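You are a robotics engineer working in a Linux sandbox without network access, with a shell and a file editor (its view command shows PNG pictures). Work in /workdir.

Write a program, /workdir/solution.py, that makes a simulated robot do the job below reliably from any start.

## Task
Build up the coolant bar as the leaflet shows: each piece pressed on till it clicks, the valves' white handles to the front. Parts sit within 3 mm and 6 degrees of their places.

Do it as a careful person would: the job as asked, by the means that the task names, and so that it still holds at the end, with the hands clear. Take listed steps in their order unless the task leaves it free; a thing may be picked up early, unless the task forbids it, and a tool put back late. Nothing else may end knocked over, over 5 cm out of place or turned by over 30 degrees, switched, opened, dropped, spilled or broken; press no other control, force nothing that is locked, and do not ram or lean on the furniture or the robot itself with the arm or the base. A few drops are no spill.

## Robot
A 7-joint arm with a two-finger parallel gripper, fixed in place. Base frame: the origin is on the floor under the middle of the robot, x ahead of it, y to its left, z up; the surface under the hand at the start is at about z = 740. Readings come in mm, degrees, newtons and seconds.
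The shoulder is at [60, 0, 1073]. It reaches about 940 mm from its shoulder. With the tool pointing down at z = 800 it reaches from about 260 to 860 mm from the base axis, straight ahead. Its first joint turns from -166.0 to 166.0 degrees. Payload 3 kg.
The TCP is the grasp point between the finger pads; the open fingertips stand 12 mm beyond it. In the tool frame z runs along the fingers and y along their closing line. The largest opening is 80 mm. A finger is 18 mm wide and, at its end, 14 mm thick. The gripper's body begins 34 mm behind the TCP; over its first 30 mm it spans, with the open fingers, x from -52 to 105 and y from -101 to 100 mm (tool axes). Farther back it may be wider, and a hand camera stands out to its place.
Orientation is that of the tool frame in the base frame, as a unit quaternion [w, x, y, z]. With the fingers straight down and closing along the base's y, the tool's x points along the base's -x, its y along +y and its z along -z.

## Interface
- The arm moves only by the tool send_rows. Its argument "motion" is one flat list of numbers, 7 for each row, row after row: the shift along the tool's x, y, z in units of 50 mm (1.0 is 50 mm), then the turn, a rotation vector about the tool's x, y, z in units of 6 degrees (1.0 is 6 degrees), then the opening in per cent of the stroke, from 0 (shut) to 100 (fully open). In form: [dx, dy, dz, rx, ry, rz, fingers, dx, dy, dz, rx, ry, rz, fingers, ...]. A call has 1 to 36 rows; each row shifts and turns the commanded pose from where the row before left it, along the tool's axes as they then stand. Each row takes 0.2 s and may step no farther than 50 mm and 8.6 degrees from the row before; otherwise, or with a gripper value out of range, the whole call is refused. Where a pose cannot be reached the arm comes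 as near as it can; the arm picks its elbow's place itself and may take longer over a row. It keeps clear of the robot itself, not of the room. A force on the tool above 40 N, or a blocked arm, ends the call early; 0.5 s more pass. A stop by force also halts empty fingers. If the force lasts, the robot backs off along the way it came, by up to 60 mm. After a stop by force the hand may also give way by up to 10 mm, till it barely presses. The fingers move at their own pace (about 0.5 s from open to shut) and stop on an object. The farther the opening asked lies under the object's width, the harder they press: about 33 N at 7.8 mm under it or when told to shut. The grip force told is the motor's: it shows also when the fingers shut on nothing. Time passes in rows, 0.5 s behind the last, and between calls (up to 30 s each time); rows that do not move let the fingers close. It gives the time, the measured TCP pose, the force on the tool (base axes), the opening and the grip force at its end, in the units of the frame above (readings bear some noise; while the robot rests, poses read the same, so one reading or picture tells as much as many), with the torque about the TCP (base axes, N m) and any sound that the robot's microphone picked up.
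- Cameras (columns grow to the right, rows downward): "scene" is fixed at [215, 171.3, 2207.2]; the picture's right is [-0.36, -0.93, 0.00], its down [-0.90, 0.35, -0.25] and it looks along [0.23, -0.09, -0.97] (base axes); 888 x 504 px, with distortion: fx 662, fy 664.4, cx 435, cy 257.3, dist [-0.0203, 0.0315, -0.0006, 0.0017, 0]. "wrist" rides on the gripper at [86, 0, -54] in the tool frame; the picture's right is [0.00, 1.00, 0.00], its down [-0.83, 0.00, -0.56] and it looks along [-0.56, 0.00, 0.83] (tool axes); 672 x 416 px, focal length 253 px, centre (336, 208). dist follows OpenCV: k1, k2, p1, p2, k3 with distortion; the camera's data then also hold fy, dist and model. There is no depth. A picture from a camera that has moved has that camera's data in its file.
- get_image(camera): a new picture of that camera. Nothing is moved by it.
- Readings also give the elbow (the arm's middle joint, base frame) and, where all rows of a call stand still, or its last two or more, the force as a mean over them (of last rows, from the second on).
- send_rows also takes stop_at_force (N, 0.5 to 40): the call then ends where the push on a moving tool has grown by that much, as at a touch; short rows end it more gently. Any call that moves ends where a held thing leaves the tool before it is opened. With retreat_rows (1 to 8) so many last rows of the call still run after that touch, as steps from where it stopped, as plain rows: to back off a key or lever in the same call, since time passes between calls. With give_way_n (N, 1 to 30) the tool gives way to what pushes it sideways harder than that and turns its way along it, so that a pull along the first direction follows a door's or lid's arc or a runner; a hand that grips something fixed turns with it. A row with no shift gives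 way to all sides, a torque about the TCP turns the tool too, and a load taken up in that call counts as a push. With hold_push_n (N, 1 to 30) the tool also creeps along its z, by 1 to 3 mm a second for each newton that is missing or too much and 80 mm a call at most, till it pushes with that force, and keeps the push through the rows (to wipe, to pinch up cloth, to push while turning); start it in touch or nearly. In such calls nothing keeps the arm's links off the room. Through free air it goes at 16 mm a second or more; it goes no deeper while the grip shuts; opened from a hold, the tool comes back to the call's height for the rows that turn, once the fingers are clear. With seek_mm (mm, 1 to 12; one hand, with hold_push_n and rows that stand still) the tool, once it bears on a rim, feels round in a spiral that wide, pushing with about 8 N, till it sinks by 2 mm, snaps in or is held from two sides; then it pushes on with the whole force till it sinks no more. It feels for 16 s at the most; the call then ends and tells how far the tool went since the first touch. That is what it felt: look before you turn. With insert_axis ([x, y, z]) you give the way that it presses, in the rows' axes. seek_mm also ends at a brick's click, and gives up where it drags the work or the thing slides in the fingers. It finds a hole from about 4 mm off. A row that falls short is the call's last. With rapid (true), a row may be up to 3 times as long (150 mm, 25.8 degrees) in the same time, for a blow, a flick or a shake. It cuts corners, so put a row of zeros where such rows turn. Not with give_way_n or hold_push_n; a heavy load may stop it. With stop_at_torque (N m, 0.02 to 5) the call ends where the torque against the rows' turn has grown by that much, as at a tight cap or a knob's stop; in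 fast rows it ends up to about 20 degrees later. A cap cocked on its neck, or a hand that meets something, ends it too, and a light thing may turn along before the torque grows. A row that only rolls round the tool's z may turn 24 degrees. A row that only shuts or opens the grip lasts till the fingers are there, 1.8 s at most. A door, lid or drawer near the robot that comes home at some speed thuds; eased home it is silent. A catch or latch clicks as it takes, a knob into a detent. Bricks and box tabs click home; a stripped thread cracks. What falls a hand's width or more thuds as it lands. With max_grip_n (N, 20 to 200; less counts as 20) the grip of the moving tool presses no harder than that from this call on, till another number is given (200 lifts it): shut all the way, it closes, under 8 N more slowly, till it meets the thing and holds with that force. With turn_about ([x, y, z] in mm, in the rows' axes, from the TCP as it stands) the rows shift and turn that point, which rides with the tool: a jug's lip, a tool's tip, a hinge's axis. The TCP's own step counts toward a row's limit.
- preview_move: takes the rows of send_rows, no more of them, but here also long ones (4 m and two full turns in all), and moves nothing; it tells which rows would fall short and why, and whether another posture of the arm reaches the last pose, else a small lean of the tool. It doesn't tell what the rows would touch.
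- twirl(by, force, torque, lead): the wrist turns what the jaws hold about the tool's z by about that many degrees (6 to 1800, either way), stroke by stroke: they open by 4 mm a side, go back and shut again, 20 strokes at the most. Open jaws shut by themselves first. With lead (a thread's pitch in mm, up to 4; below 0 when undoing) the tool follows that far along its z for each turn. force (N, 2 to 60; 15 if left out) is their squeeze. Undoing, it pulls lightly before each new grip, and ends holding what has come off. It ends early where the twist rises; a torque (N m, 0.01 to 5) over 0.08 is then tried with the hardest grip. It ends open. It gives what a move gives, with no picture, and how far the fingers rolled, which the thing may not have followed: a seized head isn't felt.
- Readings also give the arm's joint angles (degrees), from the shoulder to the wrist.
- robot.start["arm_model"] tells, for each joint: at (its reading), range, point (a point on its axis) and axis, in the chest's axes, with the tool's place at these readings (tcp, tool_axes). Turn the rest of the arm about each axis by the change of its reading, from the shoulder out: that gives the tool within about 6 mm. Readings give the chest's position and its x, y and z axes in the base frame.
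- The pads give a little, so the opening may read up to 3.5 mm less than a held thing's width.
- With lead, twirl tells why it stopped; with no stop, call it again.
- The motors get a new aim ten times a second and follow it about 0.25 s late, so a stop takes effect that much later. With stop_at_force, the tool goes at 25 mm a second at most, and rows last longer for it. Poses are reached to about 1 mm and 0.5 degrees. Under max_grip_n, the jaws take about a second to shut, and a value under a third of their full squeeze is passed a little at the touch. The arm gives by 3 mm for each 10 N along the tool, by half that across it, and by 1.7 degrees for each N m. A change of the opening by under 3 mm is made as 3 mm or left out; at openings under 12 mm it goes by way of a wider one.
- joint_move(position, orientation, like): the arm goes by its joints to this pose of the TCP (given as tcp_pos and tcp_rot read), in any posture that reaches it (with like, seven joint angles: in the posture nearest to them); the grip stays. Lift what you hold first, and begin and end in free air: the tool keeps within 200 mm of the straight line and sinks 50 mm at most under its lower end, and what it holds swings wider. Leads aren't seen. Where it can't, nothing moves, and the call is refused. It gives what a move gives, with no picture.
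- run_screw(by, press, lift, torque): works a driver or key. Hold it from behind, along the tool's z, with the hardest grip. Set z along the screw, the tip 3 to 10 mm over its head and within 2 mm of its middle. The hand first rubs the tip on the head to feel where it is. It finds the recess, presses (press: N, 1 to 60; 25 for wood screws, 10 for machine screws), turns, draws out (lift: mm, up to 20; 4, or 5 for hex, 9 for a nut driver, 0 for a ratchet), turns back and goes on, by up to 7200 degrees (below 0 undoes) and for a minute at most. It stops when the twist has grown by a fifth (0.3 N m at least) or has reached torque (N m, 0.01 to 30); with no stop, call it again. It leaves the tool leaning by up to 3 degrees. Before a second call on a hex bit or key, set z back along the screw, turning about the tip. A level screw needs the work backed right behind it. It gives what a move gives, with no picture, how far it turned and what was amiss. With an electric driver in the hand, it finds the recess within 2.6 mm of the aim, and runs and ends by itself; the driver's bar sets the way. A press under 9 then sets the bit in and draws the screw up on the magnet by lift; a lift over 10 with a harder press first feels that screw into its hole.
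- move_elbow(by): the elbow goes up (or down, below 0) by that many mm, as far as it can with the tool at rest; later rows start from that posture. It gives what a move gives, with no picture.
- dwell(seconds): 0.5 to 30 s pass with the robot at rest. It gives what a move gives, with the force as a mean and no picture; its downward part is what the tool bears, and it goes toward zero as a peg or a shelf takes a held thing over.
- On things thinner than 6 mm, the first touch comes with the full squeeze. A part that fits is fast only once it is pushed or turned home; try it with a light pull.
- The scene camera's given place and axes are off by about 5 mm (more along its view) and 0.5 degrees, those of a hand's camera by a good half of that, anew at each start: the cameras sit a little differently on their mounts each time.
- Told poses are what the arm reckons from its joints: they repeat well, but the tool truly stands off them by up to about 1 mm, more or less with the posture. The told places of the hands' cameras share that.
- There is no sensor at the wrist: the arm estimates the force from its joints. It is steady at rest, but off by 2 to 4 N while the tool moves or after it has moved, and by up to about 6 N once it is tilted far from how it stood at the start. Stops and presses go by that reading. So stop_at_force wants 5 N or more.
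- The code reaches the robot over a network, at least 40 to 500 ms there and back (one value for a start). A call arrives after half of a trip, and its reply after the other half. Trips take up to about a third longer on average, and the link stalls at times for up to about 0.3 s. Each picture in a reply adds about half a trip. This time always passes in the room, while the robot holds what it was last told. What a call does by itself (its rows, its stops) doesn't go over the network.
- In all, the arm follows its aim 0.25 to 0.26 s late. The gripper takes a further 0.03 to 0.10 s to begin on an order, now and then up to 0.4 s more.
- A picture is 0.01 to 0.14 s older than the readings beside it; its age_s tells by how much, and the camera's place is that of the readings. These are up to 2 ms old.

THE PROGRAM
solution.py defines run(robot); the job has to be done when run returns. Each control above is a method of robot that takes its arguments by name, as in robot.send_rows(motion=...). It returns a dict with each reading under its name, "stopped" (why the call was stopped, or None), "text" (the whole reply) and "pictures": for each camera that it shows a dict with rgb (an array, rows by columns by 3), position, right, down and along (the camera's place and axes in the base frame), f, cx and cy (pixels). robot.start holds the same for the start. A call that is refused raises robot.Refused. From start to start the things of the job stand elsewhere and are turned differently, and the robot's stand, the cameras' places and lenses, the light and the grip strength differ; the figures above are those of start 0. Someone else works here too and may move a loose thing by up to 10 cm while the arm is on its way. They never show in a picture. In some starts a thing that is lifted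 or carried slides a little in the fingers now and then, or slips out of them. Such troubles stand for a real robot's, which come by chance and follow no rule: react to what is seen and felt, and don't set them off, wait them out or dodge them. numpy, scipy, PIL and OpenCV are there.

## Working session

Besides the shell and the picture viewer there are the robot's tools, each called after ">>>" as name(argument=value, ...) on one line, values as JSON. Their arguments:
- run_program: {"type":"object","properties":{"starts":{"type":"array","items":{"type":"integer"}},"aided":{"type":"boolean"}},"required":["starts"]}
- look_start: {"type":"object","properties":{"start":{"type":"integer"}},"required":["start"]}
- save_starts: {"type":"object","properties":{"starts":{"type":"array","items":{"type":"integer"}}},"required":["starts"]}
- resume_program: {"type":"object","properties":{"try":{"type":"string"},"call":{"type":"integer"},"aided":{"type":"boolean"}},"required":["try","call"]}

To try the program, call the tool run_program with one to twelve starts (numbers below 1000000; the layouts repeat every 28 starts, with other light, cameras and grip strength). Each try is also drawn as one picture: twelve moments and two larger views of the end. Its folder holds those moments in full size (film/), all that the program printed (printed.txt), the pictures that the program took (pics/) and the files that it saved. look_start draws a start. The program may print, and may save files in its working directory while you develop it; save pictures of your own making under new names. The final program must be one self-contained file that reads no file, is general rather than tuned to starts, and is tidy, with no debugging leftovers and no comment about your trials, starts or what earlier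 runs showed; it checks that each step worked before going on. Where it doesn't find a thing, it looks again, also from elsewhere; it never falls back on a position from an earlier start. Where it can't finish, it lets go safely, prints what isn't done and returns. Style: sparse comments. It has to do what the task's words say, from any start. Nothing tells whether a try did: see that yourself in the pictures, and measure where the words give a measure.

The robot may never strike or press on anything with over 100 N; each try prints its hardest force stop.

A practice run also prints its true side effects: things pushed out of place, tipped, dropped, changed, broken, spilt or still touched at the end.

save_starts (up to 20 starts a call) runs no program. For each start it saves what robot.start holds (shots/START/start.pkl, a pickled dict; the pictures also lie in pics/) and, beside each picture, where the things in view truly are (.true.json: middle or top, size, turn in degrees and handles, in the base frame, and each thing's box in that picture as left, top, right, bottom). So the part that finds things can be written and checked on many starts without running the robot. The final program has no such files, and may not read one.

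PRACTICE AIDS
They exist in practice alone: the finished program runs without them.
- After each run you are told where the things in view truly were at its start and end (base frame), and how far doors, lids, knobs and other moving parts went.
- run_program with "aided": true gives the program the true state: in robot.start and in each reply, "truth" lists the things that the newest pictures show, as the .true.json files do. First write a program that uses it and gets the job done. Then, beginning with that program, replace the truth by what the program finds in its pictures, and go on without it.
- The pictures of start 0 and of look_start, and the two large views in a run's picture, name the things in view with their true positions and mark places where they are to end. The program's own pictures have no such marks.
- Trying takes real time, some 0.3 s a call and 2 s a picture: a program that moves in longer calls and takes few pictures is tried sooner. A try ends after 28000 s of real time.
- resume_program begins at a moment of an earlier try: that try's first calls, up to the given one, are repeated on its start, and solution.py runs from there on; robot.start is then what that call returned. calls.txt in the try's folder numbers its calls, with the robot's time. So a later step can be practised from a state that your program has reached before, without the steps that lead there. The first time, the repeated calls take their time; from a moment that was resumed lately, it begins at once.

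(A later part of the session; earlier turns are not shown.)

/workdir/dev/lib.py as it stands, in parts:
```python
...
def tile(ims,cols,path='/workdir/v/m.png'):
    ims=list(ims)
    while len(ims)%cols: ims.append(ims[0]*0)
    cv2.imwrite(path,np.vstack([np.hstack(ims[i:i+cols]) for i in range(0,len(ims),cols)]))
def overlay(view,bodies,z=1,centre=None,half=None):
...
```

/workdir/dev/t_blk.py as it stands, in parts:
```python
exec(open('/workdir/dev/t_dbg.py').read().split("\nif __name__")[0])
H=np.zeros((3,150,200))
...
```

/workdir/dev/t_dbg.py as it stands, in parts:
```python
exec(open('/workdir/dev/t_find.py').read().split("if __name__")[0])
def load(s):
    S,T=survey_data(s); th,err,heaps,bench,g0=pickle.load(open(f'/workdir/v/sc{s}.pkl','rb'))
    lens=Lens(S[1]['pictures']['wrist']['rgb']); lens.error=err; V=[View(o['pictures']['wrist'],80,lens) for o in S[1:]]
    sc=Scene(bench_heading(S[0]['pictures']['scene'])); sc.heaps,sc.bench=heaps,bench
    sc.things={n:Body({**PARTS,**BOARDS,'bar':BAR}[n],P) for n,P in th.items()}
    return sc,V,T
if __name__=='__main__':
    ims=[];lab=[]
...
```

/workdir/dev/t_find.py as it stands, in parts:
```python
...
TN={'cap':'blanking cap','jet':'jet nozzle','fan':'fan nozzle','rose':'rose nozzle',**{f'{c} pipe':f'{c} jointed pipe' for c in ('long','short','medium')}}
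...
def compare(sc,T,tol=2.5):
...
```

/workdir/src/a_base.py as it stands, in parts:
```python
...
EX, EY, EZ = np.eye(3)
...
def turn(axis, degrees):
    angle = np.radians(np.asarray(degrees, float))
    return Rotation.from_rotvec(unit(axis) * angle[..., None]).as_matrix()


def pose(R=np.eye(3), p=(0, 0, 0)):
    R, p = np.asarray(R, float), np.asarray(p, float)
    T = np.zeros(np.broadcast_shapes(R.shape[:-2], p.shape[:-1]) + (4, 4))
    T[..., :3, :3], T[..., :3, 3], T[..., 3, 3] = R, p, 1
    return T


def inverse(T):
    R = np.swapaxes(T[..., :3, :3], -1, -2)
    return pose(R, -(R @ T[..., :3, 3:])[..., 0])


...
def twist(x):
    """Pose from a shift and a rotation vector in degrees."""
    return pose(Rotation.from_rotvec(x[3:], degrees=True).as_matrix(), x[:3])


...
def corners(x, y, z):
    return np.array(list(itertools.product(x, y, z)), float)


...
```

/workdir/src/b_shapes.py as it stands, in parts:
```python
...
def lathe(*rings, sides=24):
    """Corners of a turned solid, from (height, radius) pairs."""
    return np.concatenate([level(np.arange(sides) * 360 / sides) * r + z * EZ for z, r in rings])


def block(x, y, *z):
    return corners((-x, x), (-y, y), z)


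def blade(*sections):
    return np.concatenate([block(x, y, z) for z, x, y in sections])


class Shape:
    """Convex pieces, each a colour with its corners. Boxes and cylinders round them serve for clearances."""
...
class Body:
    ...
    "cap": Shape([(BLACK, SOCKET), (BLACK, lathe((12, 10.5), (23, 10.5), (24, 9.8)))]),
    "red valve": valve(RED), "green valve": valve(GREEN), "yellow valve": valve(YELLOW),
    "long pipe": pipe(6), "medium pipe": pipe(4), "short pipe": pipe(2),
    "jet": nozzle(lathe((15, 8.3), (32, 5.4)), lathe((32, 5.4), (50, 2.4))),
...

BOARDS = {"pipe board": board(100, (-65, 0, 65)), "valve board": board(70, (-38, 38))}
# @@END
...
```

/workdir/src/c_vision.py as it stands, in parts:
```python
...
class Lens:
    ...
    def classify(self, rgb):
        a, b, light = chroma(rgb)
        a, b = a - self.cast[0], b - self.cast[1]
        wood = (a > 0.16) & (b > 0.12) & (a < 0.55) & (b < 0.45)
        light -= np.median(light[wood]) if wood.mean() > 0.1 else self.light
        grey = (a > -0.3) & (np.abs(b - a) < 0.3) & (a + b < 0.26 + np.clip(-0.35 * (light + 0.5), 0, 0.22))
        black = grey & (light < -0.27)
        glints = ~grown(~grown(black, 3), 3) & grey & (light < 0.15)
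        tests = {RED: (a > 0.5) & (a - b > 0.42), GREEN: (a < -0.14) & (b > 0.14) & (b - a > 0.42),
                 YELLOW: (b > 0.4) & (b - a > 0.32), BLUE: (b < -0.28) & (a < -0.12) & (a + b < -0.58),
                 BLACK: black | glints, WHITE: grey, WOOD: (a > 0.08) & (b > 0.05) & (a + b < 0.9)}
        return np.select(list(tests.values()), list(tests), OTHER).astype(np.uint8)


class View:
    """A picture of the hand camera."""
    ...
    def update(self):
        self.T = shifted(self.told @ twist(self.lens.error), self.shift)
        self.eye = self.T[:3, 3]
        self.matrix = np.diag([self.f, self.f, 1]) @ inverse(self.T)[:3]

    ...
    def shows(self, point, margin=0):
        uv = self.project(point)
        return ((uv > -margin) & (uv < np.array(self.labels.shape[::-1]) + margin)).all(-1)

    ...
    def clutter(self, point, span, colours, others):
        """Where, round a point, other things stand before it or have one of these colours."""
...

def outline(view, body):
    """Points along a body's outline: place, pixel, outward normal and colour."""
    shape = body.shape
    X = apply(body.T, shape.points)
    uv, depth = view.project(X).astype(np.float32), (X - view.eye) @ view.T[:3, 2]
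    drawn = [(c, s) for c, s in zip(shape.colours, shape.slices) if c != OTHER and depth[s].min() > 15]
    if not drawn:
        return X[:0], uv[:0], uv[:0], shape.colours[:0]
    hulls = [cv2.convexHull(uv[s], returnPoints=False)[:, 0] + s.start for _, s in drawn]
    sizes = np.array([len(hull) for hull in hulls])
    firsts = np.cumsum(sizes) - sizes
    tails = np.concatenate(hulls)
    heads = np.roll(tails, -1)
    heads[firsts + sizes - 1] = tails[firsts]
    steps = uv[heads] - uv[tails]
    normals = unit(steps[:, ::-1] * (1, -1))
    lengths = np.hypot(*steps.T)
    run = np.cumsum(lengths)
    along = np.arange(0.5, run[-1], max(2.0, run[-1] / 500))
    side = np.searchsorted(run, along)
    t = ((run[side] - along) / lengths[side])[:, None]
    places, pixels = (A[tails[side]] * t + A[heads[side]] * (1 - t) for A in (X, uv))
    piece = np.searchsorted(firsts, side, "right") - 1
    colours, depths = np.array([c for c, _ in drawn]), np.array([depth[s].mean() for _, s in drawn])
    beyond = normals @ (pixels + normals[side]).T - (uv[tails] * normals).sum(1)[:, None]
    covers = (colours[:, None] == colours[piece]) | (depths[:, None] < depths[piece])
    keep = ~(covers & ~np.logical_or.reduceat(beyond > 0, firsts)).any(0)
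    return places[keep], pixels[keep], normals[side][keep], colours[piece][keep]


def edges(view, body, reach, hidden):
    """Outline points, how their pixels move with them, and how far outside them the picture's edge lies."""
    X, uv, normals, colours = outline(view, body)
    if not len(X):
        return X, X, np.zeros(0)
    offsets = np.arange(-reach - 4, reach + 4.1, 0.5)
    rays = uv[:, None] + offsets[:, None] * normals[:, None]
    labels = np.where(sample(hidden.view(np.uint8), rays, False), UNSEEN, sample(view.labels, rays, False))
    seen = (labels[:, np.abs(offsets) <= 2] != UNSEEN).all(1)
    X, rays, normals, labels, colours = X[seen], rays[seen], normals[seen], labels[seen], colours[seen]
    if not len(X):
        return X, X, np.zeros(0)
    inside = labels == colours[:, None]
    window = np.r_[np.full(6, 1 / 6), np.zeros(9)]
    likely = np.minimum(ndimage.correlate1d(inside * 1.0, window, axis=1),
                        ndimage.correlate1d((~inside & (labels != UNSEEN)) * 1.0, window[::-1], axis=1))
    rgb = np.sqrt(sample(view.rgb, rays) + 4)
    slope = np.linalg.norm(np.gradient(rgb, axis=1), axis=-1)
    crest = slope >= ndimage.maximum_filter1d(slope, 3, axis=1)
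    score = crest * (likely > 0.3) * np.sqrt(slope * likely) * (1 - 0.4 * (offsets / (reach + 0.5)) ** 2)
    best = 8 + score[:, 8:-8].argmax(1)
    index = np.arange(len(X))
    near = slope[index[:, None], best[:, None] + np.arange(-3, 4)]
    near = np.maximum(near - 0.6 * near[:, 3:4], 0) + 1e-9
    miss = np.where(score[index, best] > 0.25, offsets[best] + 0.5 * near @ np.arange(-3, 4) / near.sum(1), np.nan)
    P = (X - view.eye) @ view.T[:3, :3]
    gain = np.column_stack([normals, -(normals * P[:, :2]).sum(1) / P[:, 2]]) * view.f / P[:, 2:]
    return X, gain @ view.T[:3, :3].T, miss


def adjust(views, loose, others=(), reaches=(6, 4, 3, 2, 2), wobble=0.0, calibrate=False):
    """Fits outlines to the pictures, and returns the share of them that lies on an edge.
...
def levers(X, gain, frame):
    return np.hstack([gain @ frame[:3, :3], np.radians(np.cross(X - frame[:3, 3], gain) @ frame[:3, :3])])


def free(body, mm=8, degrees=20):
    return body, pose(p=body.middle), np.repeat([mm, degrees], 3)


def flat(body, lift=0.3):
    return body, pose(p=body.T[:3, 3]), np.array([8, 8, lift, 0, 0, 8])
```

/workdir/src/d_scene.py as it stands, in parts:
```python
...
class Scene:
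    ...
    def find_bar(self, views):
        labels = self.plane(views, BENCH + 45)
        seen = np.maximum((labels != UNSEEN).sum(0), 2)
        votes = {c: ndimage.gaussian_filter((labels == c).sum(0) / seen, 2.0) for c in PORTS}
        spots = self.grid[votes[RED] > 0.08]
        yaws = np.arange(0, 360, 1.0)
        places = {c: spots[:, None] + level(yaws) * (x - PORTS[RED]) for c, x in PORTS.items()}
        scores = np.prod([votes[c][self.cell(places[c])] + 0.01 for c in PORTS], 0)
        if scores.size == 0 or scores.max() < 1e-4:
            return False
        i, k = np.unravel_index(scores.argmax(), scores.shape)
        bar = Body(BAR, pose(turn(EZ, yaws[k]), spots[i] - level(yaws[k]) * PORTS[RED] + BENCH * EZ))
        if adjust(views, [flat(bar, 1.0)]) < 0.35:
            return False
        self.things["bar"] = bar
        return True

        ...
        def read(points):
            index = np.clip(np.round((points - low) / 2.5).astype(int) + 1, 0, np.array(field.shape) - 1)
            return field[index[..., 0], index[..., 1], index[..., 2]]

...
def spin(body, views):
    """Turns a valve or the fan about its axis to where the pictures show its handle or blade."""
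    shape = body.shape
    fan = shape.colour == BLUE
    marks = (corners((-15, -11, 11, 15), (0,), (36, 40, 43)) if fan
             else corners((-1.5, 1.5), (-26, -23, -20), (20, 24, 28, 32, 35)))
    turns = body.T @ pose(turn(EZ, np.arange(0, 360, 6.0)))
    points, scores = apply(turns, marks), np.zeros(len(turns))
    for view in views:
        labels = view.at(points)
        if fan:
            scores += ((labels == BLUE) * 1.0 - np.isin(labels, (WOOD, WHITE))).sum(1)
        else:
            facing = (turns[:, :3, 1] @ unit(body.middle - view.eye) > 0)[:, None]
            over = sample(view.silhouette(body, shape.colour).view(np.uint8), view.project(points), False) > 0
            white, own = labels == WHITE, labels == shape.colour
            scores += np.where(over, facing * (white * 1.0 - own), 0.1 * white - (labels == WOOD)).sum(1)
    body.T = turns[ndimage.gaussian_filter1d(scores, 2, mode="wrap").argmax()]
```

View /workdir/v/m.png

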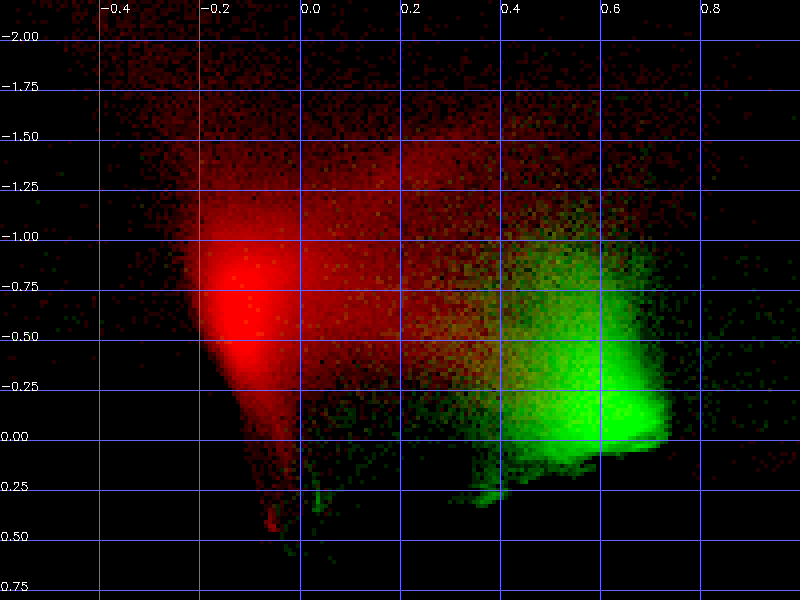

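```bash
cd /workdir; python3 - <<'E'
s=open('src/c_vision.py').read()
s=s.replace("(a + b < 0.26 + np.clip(-0.35 * (light + 0.5), 0, 0.22))","(a + b < np.interp(light, (-1.2, -0.8, -0.2), (0.75, 0.35, 0.26)))")
open('src/c_vision.py','w').write(s)
s=open('src/d_scene.py').read()
s=s.replace("if adjust(views, [flat(bar, 1.0)]) < 0.35:","if adjust(views, [flat(bar, 0.5)], reaches=(8, 6, 4, 3, 2, 2), calibrate=True) < 0.35:")
open('src/d_scene.py','w').write(s)
E
cat > dev/calib.py <<'E'
exec(open('/workdir/dev/t_dbg.py').read().split("\nif __name__")[0])
import inspect,json,os
from scipy.spatial import cKDTree
src=open('/workdir/src/c_vision.py').read(); src=src[src.index('def outline('):src.index('def edges(')]
exec(src.replace("    return places[keep]","    STASH[:]=places,tails[side],heads[side],t\n    return places[keep]")); STASH=[]
P0=dict(s0=11.8,s1=12.6,s2=13,s3=12.5,s4=11,s5=8.3,sz=16,R=10,neck=7,top=8,seat=4,pitch=21.5,vr=11,vtop=37,vlen=45,vs=11,
 hy0=17,hy1=29,hz0=16,hz1=38,hx=3,st=4,cr=10.5,ch=24,cb=.7,j0=8.3,j1=2.4,jl=50,f0x=8,f0y=5,f1x=21,f1y=2.5,fl=46,r0=8,r1=9.5,r1z=22,r2=17,r2z=30,rl=38,
 nut=15.5,nz0=40,nz1=46,port=51,gap=65,bh=12,bx=100,by=75,vx=70)
def shapes(p):
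    g=type('o',(),p)
    S=lathe((0,g.s0),(2,g.s1),(5,g.s2),(8.5,g.s3),(12,g.s4),(g.sz,g.s5))
    zs=[-7,-4.5,-2,0,2,4.5,6.5,g.top]; B=lathe(*[(z,np.sqrt(g.R**2-z*z)) for z in zs])
    def pipe(n): return Shape([(BLACK,V+EZ*g.pitch*i) for i in range(n) for V in (S,lathe((15,g.neck),(22,g.neck)))]+[(BLACK,B+EZ*(g.pitch*n+g.seat))])
    def valve(c): return Shape([(c,V) for V in (S,lathe((8,g.vr),(g.vtop-1,g.vr),(g.vtop,g.vs)),lathe((36,g.neck),(44,g.neck)),B+EZ*(g.vlen+g.seat))]+[(WHITE,corners((-g.hx,g.hx),(-g.hy1,-g.hy0),(g.hz0,g.hz1))),(WHITE,corners((-g.st,g.st),(-g.hy0,-11),((g.hz0+g.hz1)/2-g.st,(g.hz0+g.hz1)/2+g.st)))])
    nz=lambda *a:Shape([(BLUE,V) for V in (S,)+a])
    D={'cap':Shape([(BLACK,S),(BLACK,lathe((10,g.cr),(g.ch-1,g.cr),(g.ch,g.cr-g.cb)))]),'red valve':valve(RED),'green valve':valve(GREEN),'yellow valve':valve(YELLOW),
     'long pipe':pipe(6),'medium pipe':pipe(4),'short pipe':pipe(2),'jet':nz(lathe((14,g.j0),(g.jl,g.j1))),'fan':nz(blade((14,g.f0x,g.f0y),(g.fl,g.f1x,g.f1y))),
     'rose':nz(lathe((14,g.r0),(g.r1z,g.r1)),lathe((g.r1z,g.r1),(g.r2z,g.r2),(g.rl,g.r2)))}
    N=lathe((g.nz0,g.nut),(g.nz1,g.nut),sides=6)@turn(EZ,30); X={c:x/65*g.gap for c,x in PORTS.items()}
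    D['bar']=Shape(BAR.pieces[:3]+[(c,N+EX*x) for c,x in X.items()]+[(BLACK,V+EX*x) for x in X.values() for V in (B+EZ*(g.port+g.seat),lathe((45,g.neck),(49,g.neck)))])
    D['pipe board']=Shape([(WHITE,block(g.bx,g.by,0,g.bh))]+BOARDS['pipe board'].pieces[1:]); D['valve board']=Shape([(WHITE,block(g.vx,g.by,0,g.bh))]+BOARDS['valve board'].pieces[1:])
    return D
def solve(groups,p,its=(4,3,3,2,2,2,2,2)):
    # groups: list of (lens, bodies{key:(name,Body,sigma)}, obs[(view,[keys],others)])
    keys=list(p); n=len(keys); sig=np.array([0.25 if k in('pitch','gap','ch','jl','fl','rl','bx','by','vx','bh') else 2 for k in keys]); p0=np.array([P0[k] for k in keys])
    for reach in its:
        D=shapes(p); dV={m:np.array([(shapes_d[m].points-D[m].points)/.01 for shapes_d in SD]) for SD in [[shapes({**p,k:p[k]+.01}) for k in keys]] for m in D}
        HS=np.diag(sig**-2.); gS=(p0-np.array([p[k] for k in keys]))/sig**2; back=[]; allm=[]; bias={}
        for lens,bodies,obs in groups:
            bk=list(bodies); m=6+3*len(obs)+6*len(bk); H=np.zeros((n+m,n+m)); g=np.zeros(n+m)
            sp=np.concatenate([[3,3,4,.4,.4,.4],np.full(3*len(obs),.5)]+[bodies[k][2] for k in bk])+1e-4
            H[n:,n:]=np.diag(sp**-2.); g[n:n+6+3*len(obs)]=-np.concatenate([lens.error]+[o[0].shift for o in obs])/sp[:6+3*len(obs)]**2
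            for nm,b,_ in bodies.values(): b.shape=D[nm]
            for i,(v,ks,others) in enumerate(obs):
                for k in ks:
                    nm,b,_=bodies[k]
                    if not v.shows(b.middle,100): continue
                    X,gain,miss=edges(v,b,reach,v.clutter(b.middle,b.shape.span,[b.shape.colour],[o for o in others if o is not b])); ok=np.isfinite(miss)
                    if ok.sum()<8: continue
                    X,gain,miss=X[ok],gain[ok],miss[ok]; j=cKDTree(STASH[0]).query(X)[1]; t=STASH[3][j]
                    Js=((dV[nm][:,STASH[1][j]]*t+dV[nm][:,STASH[2][j]]*(1-t))*(gain@b.T[:3,:3])).sum(-1).T
                    J=np.hstack([Js,-levers(X,gain,v.T),-gain,levers(X,gain,pose(p=b.middle))]); w=1/(1+(miss/(.3*reach))**2); kk=6+3*len(obs)+6*bk.index(k)
                    u=np.r_[:n,n:n+6,n+6+3*i:n+9+3*i,n+kk:n+kk+6]; H[np.ix_(u,u)]+=J.T@(J*w[:,None]); g[u]+=J.T@(miss*w); allm.append(miss)
                    bias.setdefault((nm.split()[-1],np.linalg.norm(b.middle-v.eye)<220),[]).append(miss)
            K=np.linalg.solve(H[n:,n:],np.c_[H[n:,:n],g[n:]]); HS+=H[:n,:n]-H[:n,n:]@K[:,:n]; gS+=g[:n]-H[:n,n:]@K[:,n]; back.append(K)
        ds=np.linalg.solve(HS,gS)
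        for k,d in zip(keys,ds): p[k]+=d
        for (lens,bodies,obs),K in zip(groups,back):
            x=K[:,n]-K[:,:n]@ds; lens.error=lens.error+x[:6]
            for i,(v,_,_) in enumerate(obs): v.shift=v.shift+x[6+3*i:9+3*i]; v.update()
            for (nm,b,_),d in zip(bodies.values(),x[6+3*len(obs):].reshape(-1,6)): F=pose(p=b.middle); b.T=F@twist(d)@inverse(F)@b.T
        a=np.concatenate(allm); print('reach',reach,len(a),'med',np.median(abs(a)).round(3),end='; ')
    sd=np.sqrt(np.diag(np.linalg.inv(HS))); print('\n'+' '.join(f'{k}={p[k]:.2f}'+(f'({e:.1f})' if e>.15 else '') for k,e in zip(keys,sd)))
    print({k:(round(float(np.median(np.concatenate(v))),2),round(float(np.median(abs(np.concatenate(v)))),2)) for k,v in sorted(bias.items())}.items().__str__().replace('np.',''))
    return p
FREE=np.array([5,5,5,10,10,10.]); FLAT=np.array([5,5,1,.01,.01,5])
if __name__=='__main__':
    sc,V,T=load(0); lens=V[0].lens
    C=pickle.load(open('/workdir/runs/003_start0/shots.pkl','rb')); CV={o['name']:View(o['pictures']['wrist'],80,lens) for o in C if not o['name'].startswith('leaf')}
    allv=V+list(CV.values())
    adjust(allv,[flat(b,.5) if n not in PARTS else free(b) for n,b in sc.things.items()],sc.others(),(8,6,4,3,2),wobble=.4,calibrate=True)
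    bodies={n:(n,b,FREE if n in PARTS else FLAT) for n,b in sc.things.items()}; obs=[(v,list(bodies),sc.others()) for v in allv]
    # close views of single parts from the assembly experiments
    for r in ('004','007'):
        for o in pickle.load(open(f'/workdir/runs/{r}_start0/shots.pkl','rb')):
            nm={v:k for k,v in TN.items()}.get(o['name'].split('_')[0],o['name'].split('_')[0]); st=o['name'].split('_')[-1]
            if nm not in PARTS or st not in('pre','lift','above','done') or 'wrist' not in o['pictures']: continue
            t=[t for t in o['truth'] if t['name']==TN.get(nm,nm)]
            if not t or t[0]['tilt']>3: continue
            t=t[0]; v=View(o['pictures']['wrist'],{'pre':44,'done':44}.get(st,24),lens); CV[r+o['name']]=v
            if nm=='rose': v=View(o['pictures']['wrist'],{'pre':52,'done':44}.get(st,32),lens)
            R=turn(EZ,t['yaw']); P=PARTS[nm].points; b=Body(PARTS[nm],pose(R,t['centre']-R@((P.min(0)+P.max(0))/2)))
            adjust([v],[free(b,1.5,2)],[],(10,8,5,3)); bodies[r+o['name']]=(nm,b,np.array([.3,.3,.3,.3,.3,1])); obs.append((v,[r+o['name']],[]))
    p=solve([(lens,bodies,obs)],dict(P0)); print(lens.error, compare(sc,T,1.2))
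    json.dump(p,open('/workdir/v/shape.json','w'))
    ims=[]
    for vn,n,h in [('gv','green valve',50),('rv','yellow valve',50),('cap','jet',50),('cap','cap',35),('fan','fan',50),('rose','rose',45),('bar4','bar',100),('bar2','medium pipe',60)]:
        c=sc.things[n].middle+(n=='bar')*np.array([0,-60,20]); ims.append(cv2.resize(overlay(CV[vn],[sc.things[n]],6,c,h),(480,480),interpolation=cv2.INTER_AREA)[::-1,::-1])
    for k in ['007red valve_pre','007red valve_above','004blanking cap_lift','007medium jointed pipe_above']:
        b=bodies[k][1]; ims.append(cv2.resize(overlay(CV[k],[b],4,b.middle,90),(480,480),interpolation=cv2.INTER_AREA)[::-1,::-1])
    tile(ims,4)
E
export OMP_NUM_THREADS=1; python3 dev/t_find.py 0 6; python3 dev/calib.py
```

```text
0 2+14+1s share 0.86 eye [-1.8 -1.3 -1.2] [-19.  -1. -11.] mean [-0.2 -0.8 -0.6] sd [0.6 1.  0.8] short pipe [ 0.  -2.7 -1.8] t0 y0; fan [-1.8 -1.8 -1.5] t2 y0
6 2+19+1s share 0.82 eye [-2.6 -3.3 -3. ] [  3. -22.  17.] mean [-1.   0.1 -0.7] sd [0.8 0.7 0.9] 
reach 4 18842 med 0.406; reach 3 18834 med 0.251; reach 3 18888 med 0.228; reach 2 18636 med 0.213; reach 2 18613 med 0.205; reach 2 18592 med 0.201; reach 2 18586 med 0.199; reach 2 18588 med 0.197; 
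s0=11.76 s1=12.30 s2=12.50 s3=12.67 s4=11.77 s5=7.54(0.7) sz=15.74(0.6) R=9.28 neck=7.08 top=6.56 seat=5.17 pitch=21.45 vr=11.21 vtop=39.12(0.2) vlen=44.73 vs=10.61(0.2) hy0=16.54(0.2) hy1=28.39 hz0=16.47 hz1=38.79 hx=3.08 st=4.26 cr=10.10 ch=23.66 cb=1.13(0.2) j0=9.40(0.2) j1=2.16(0.2) jl=49.90(0.2) f0x=8.93(0.3) f0y=3.74(0.4) f1x=22.37(0.3) f1y=4.23(0.2) fl=45.81(0.2) r0=7.14(0.9) r1=10.83(0.7) r1z=23.15(0.8) r2=16.69 r2z=29.36(0.2) rl=37.72 nut=15.03 nz0=38.64(0.2) nz1=44.37(0.2) port=49.34(0.2) gap=64.95 bh=10.72 bx=99.70 by=74.57 vx=69.62
dict_items([(('bar', False_), (-0.12, 0.22)), (('bar', True_), (0.07, 0.19)), (('board', False_), (-0.0, 0.13)), (('board', True_), (-0.0, 0.09)), (('cap', False_), (-0.16, 0.22)), (('cap', True_), (0.05, 0.16)), (('fan', False_), (0.02, 0.24)), (('fan', True_), (0.18, 0.28)), (('jet', False_), (-0.06, 0.28)), (('pipe', False_), (-0.09, 0.2)), (('pipe', True_), (0.06, 0.2)), (('rose', False_), (-0.01, 0.17)), (('rose', True_), (0.01, 0.16)), (('valve', False_), (-0.09, 0.3)), (('valve', True_), (0.02, 0.24))])
[-2.4 -0.3  0.9 -0.1  0.1 -0.1] mean [ 0.  -0.8 -0.8] sd [0.4 0.3 0.8] cap [ 0.3 -1.  -1.1] t0 y0; red valve [ 0.5 -0.7 -1.9] t1 y0; green valve [-0.  -0.6 -1.6] t0 y0; yellow valve [ 0.5 -0.4 -1.6] t1 y-0; long pipe [ 0.1 -0.5 -1.4] t0 y0; medium pipe [ 0.1 -0.9 -1. ] t0 y0; short pipe [ 0.1 -1.1 -0.9] t-1 y0; jet [-0.  -1.3  0. ] t-0 y0; fan [-0.8 -0.6 -0.8] t0 y0; rose [-0.2 -0.9 -1. ] t0 y0; pipe board [-0.7 -0.7  0.8] t0 y0; valve board [ 0.3 -1.1  0.3] t0 y0
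```

View /workdir/v/m.png

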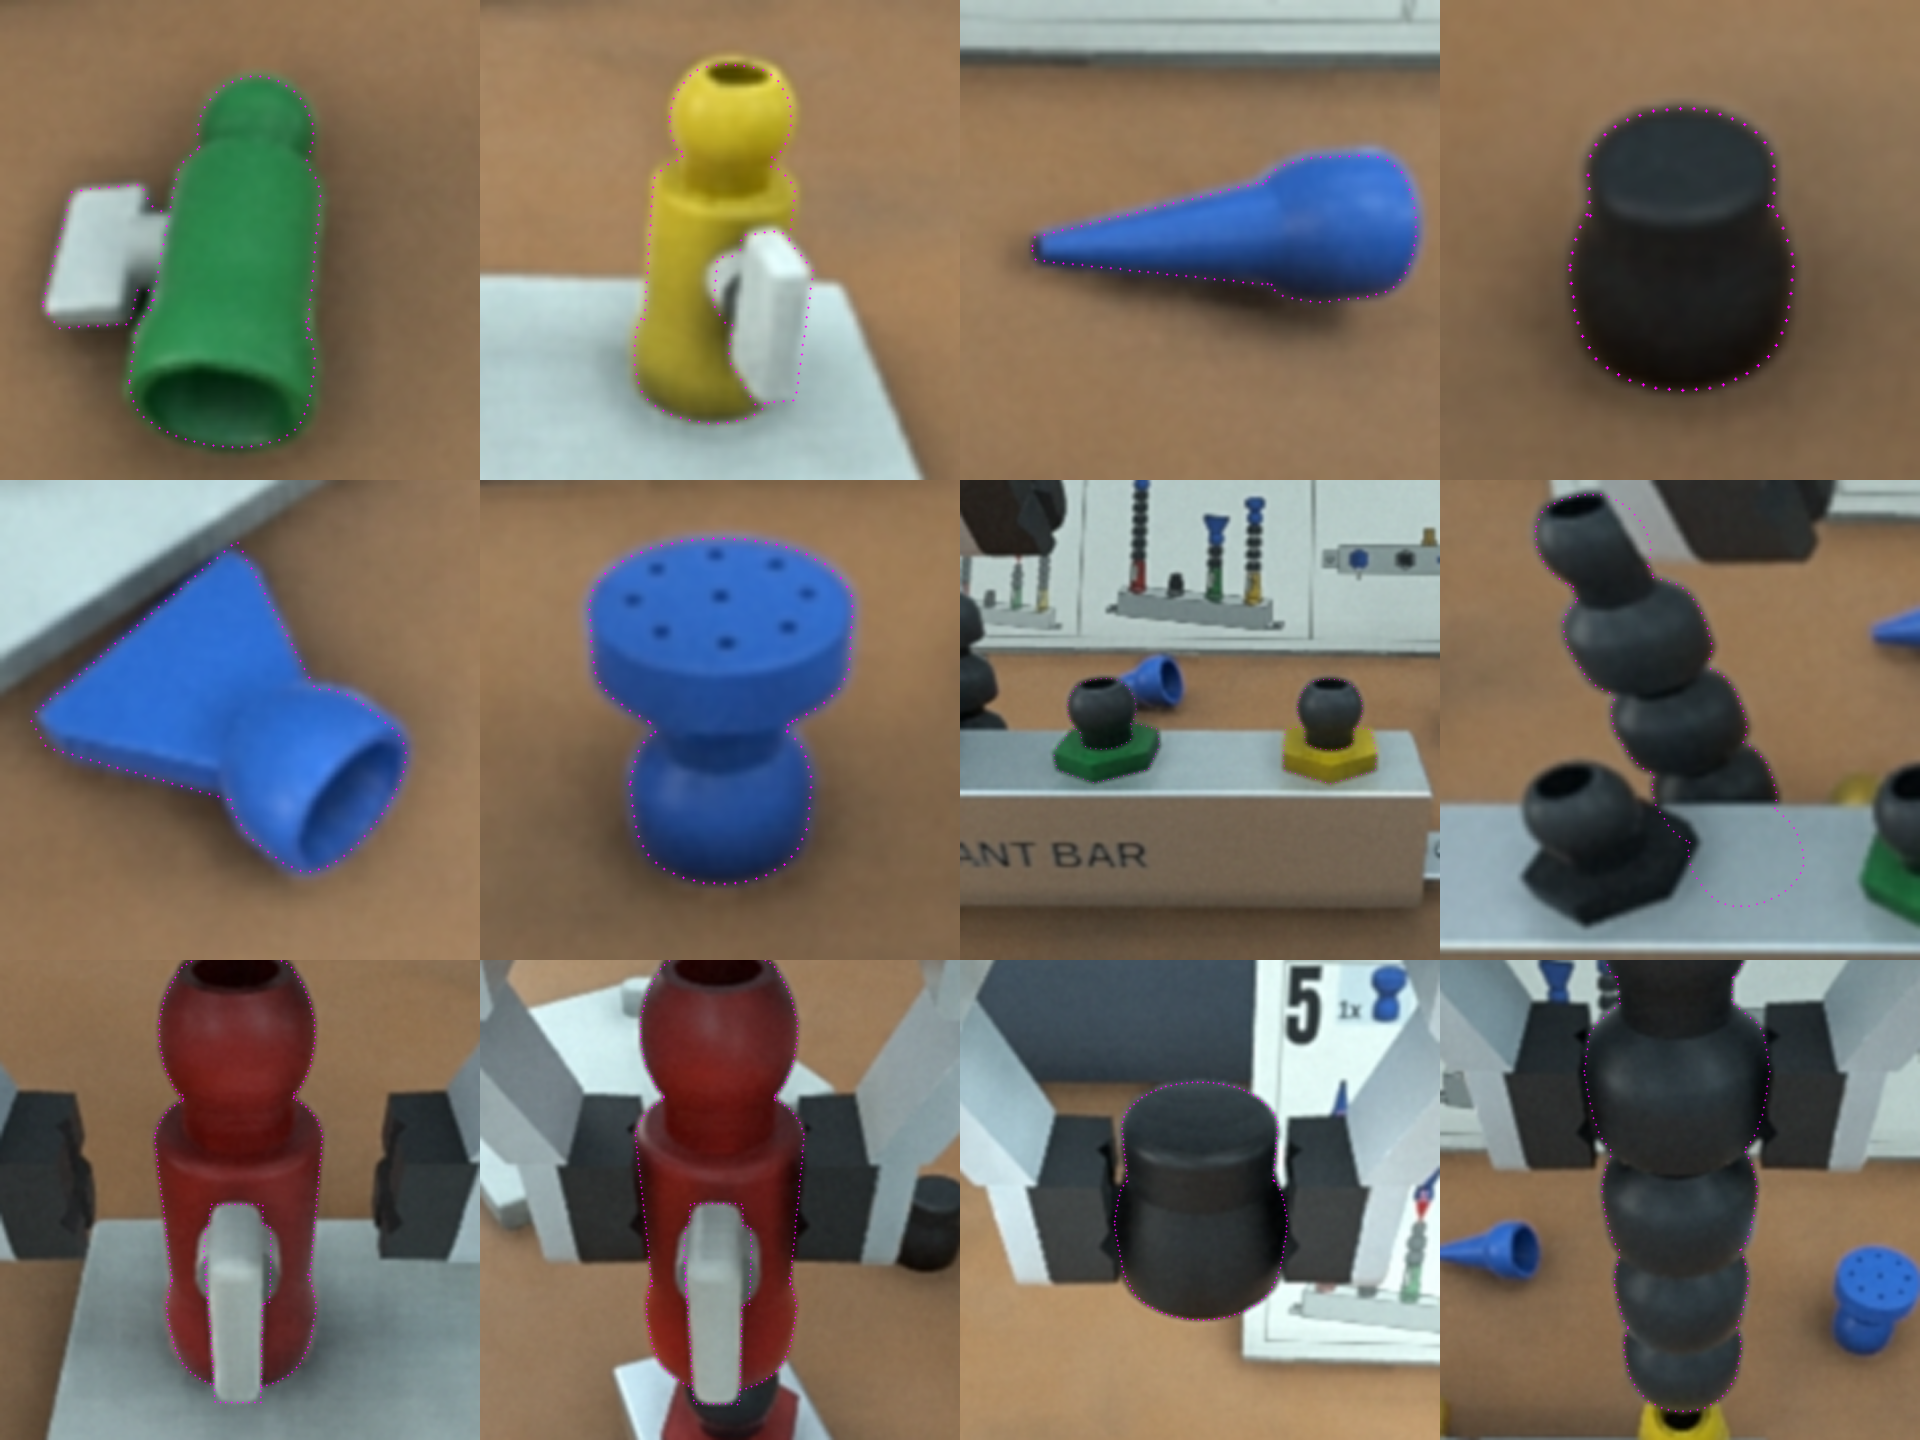

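```bash
cd /workdir; ls; ls src runs; wc -l src/*; cat src/a_base.py
```

```text
dev
pics
runs
shots
solution.py
src
start0
v
runs:
003_start0
004_start0
005_start0
006_start14
007_start0
008_start0
008_start1
009_start0
009_start1
009_start2
009_start3
009_start4
009_start5
009_start6
009_start7
009_start8
010_start10
010_start11
010_start12
010_start14
010_start17
010_start9

src:
a_base.py
b_shapes.py
c_vision.py
d_scene.py
  198 src/a_base.py
  118 src/b_shapes.py
  227 src/c_vision.py
  284 src/d_scene.py
  827 total
"""Builds up the coolant bar: cap, valves, pipes and nozzles, in the leaflet's order.

Lengths are in mm and angles in degrees. A pose is a 4 x 4 matrix in the base frame.
"""
import itertools

import cv2
import numpy as np
from scipy import ndimage
from scipy.spatial.transform import Rotation

BENCH = 740.0
EX, EY, EZ = np.eye(3)


class Trouble(Exception):
    """A step did not work out."""


# ---------------------------------------------------------------- geometry

def unit(v):
    v = np.asarray(v, float)
    return v / np.maximum(np.linalg.norm(v, axis=-1, keepdims=True), 1e-12)


def turn(axis, degrees):
    angle = np.radians(np.asarray(degrees, float))
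    return Rotation.from_rotvec(unit(axis) * angle[..., None]).as_matrix()


def pose(R=np.eye(3), p=(0, 0, 0)):
    R, p = np.asarray(R, float), np.asarray(p, float)
    T = np.zeros(np.broadcast_shapes(R.shape[:-2], p.shape[:-1]) + (4, 4))
    T[..., :3, :3], T[..., :3, 3], T[..., 3, 3] = R, p, 1
    return T


def inverse(T):
    R = np.swapaxes(T[..., :3, :3], -1, -2)
    return pose(R, -(R @ T[..., :3, 3:])[..., 0])


def apply(T, points):
    points = np.asarray(points, float)
    if points.ndim == 1:
        return T[..., :3, :3] @ points + T[..., :3, 3]
    return points @ np.swapaxes(T[..., :3, :3], -1, -2) + T[..., None, :3, 3]


def shifted(T, by):
    return pose(T[..., :3, :3], T[..., :3, 3] + by)


def turned(T, R, about):
    return pose(R, about - R @ about) @ T


def twist(x):
    """Pose from a shift and a rotation vector in degrees."""
    return pose(Rotation.from_rotvec(x[3:], degrees=True).as_matrix(), x[:3])


def rotvec(R):
    return Rotation.from_matrix(R).as_rotvec(degrees=True)


def apart(A, B):
    """Distance and angle between two poses."""
    return np.linalg.norm(A[:3, 3] - B[:3, 3]), np.linalg.norm(rotvec(A[:3, :3].T @ B[:3, :3]))


def angle(a, b):
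    return np.degrees(np.arccos(np.clip((unit(a) * unit(b)).sum(-1), -1, 1)))


def heading(v):
    return np.degrees(np.arctan2(v[..., 1], v[..., 0]))


def level(degrees):
    a = np.radians(np.asarray(degrees, float))
    return np.stack([np.cos(a), np.sin(a), 0 * a], -1)


def wrap(degrees):
    return (degrees + 180) % 360 - 180


def swing(a, b):
    """The smallest rotation that takes direction a to direction b."""
    return turn(np.cross(a, b) + 1e-9 * EX, angle(a, b))


def line(A, B, mm, degrees=6):
    """Poses from A (left out) to B, in even steps."""
    shift, rot = apart(A, B)
    t = np.linspace(0, 1, int(max(1, np.ceil(shift / mm), np.ceil(rot / degrees))) + 1)[1:, None]
    steps = Rotation.from_rotvec(t * rotvec(A[:3, :3].T @ B[:3, :3]), degrees=True).as_matrix()
    return pose(A[:3, :3] @ steps, A[:3, 3] + t * (B[:3, 3] - A[:3, 3]))


def corners(x, y, z):
    return np.array(list(itertools.product(x, y, z)), float)


# ---------------------------------------------------------------- kinematics

SHOULDER = np.array([60.0, 0.0, 1073.0])
JOINT_LOW = np.array([-164.0, -99, -164, 6, -164, -33, -209])
JOINT_HIGH = np.array([164.0, 99, 164, 174, 164, 179, 119])
JOINT_SIGN = np.array([1, 1, 1, -1, 1, -1, 1])
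JOINT_ZERO = np.array([0, 0, 0, 0, 0, 180, 45])
LINKS = [(0, 0, 0), (0, -90, 0), (0, 90, 316), (82.5, 90, 0), (-82.5, -90, 384), (0, 90, 0), (88, 90, 0)]
TOOL = pose(turn(EZ, 135), (0, 0, 207))


def link_frames(q):
    """Frames of the seven links, then of the tool, for joint readings q."""
    theta = np.radians(np.asarray(q, float) * JOINT_SIGN + JOINT_ZERO)
    T, frames = pose(p=SHOULDER), []
    for i, (a, alpha, d) in enumerate(LINKS):
        c, s = np.cos(theta[..., i]), np.sin(theta[..., i])
        ca, sa = np.cos(np.radians(alpha)), np.sin(np.radians(alpha))
        step = np.zeros(c.shape + (4, 4))
        step[..., 0, 0], step[..., 0, 1] = c, -s
        step[..., 1, 0], step[..., 1, 1], step[..., 1, 2] = s * ca, c * ca, -sa
        step[..., 2, 0], step[..., 2, 1], step[..., 2, 2] = s * sa, c * sa, ca
        step[..., :, 3] = a, -sa * d, ca * d, 1
        T = T @ step
        frames.append(T)
    return frames + [T @ TOOL]


def tool_pose(q):
    return link_frames(q)[-1]


def joint_room(q):
    return np.minimum(q - JOINT_LOW, JOINT_HIGH - q).min(-1)


def postures(T):
    """Joint readings that reach tool pose T, sampled along the last joint."""
    T7 = T @ inverse(TOOL)
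    q7 = np.radians(np.tile(np.arange(-160, 161, 2.0), 2))
    branch = np.repeat([1, -1], len(q7) // 2)
    x6 = np.cos(q7)[:, None] * T7[:3, 0] - np.sin(q7)[:, None] * T7[:3, 1]
    y6 = -T7[:3, 2]
    back = SHOULDER - (T7[:3, 3] - 88 * x6)
    upper, fore = np.hypot(316, 82.5), np.hypot(384, 82.5)
    with np.errstate(invalid="ignore"):
        q4 = np.arccos((upper ** 2 + fore ** 2 - (back ** 2).sum(1)) / (2 * upper * fore))
        q4 += np.arctan2(384, 82.5) + np.arctan2(316, 82.5) - 2 * np.pi
        across = 82.5 - 82.5 * np.cos(q4) - 316 * np.sin(q4)
        along = 82.5 * np.sin(q4) - 316 * np.cos(q4) - 384
        bx, by = (back * x6).sum(1), back @ y6
        q6 = np.arctan2(bx, by) + branch * np.arccos(along / np.hypot(bx, by))
    z5 = np.sin(q6)[:, None] * x6 + np.cos(q6)[:, None] * y6
    x5 = np.cos(q6)[:, None] * x6 - np.sin(q6)[:, None] * y6
    y5 = np.cross(z5, x5)
    q5 = np.arctan2(-(back * y5).sum(1) / across, (back * x5).sum(1) / across)
    x4 = np.cos(q5)[:, None] * x5 - np.sin(q5)[:, None] * y5
    x3 = np.cos(q4)[:, None] * x4 - np.sin(q4)[:, None] * z5
    z3 = np.sin(q4)[:, None] * x4 + np.cos(q4)[:, None] * z5
    y3 = np.cross(z3, x3)
    found = []
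    for s in (1, -1):
        q1, q2 = np.arctan2(s * z3[:, 1], s * z3[:, 0]), s * np.arccos(np.clip(z3[:, 2], -1, 1))
        q3 = np.arctan2(s * y3[:, 2], -s * x3[:, 2])
        found.append((np.degrees(np.c_[q1, q2, q3, q4, q5, q6, q7]) - JOINT_ZERO) * JOINT_SIGN)
    q = np.concatenate(found)
    q[:, 5] = wrap(q[:, 5])
    q = q[np.isfinite(q).all(1)]
    return q[joint_room(q) > 0]


def follow(q, path):
    """Joint readings along a path of tool poses, or None where the arm would fall short."""
    track = []
    for T in path:
        before = q
        for _ in range(8):
            frames = link_frames(q)
            tool = frames[-1]
            miss = np.r_[(T - tool)[:3, 3] / 300, np.radians(rotvec(T[:3, :3] @ tool[:3, :3].T))]
            if np.abs(miss).max() < 1e-3:
                break
            axes = np.array([F[:3, 2] for F in frames[:7]]) * JOINT_SIGN[:, None]
            arms = tool[:3, 3] - np.array([F[:3, 3] for F in frames[:7]])
            J = np.c_[np.cross(axes, arms) / 300, axes].T
            q = q + np.degrees(J.T @ np.linalg.solve(J @ J.T + 2e-4 * np.eye(6), miss))
        else:
            return None
        if joint_room(q) < 3 or q[3] < 36 or np.abs(q - before).max() > 25:
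            return None
        track.append(q)
    return np.array(track)
```

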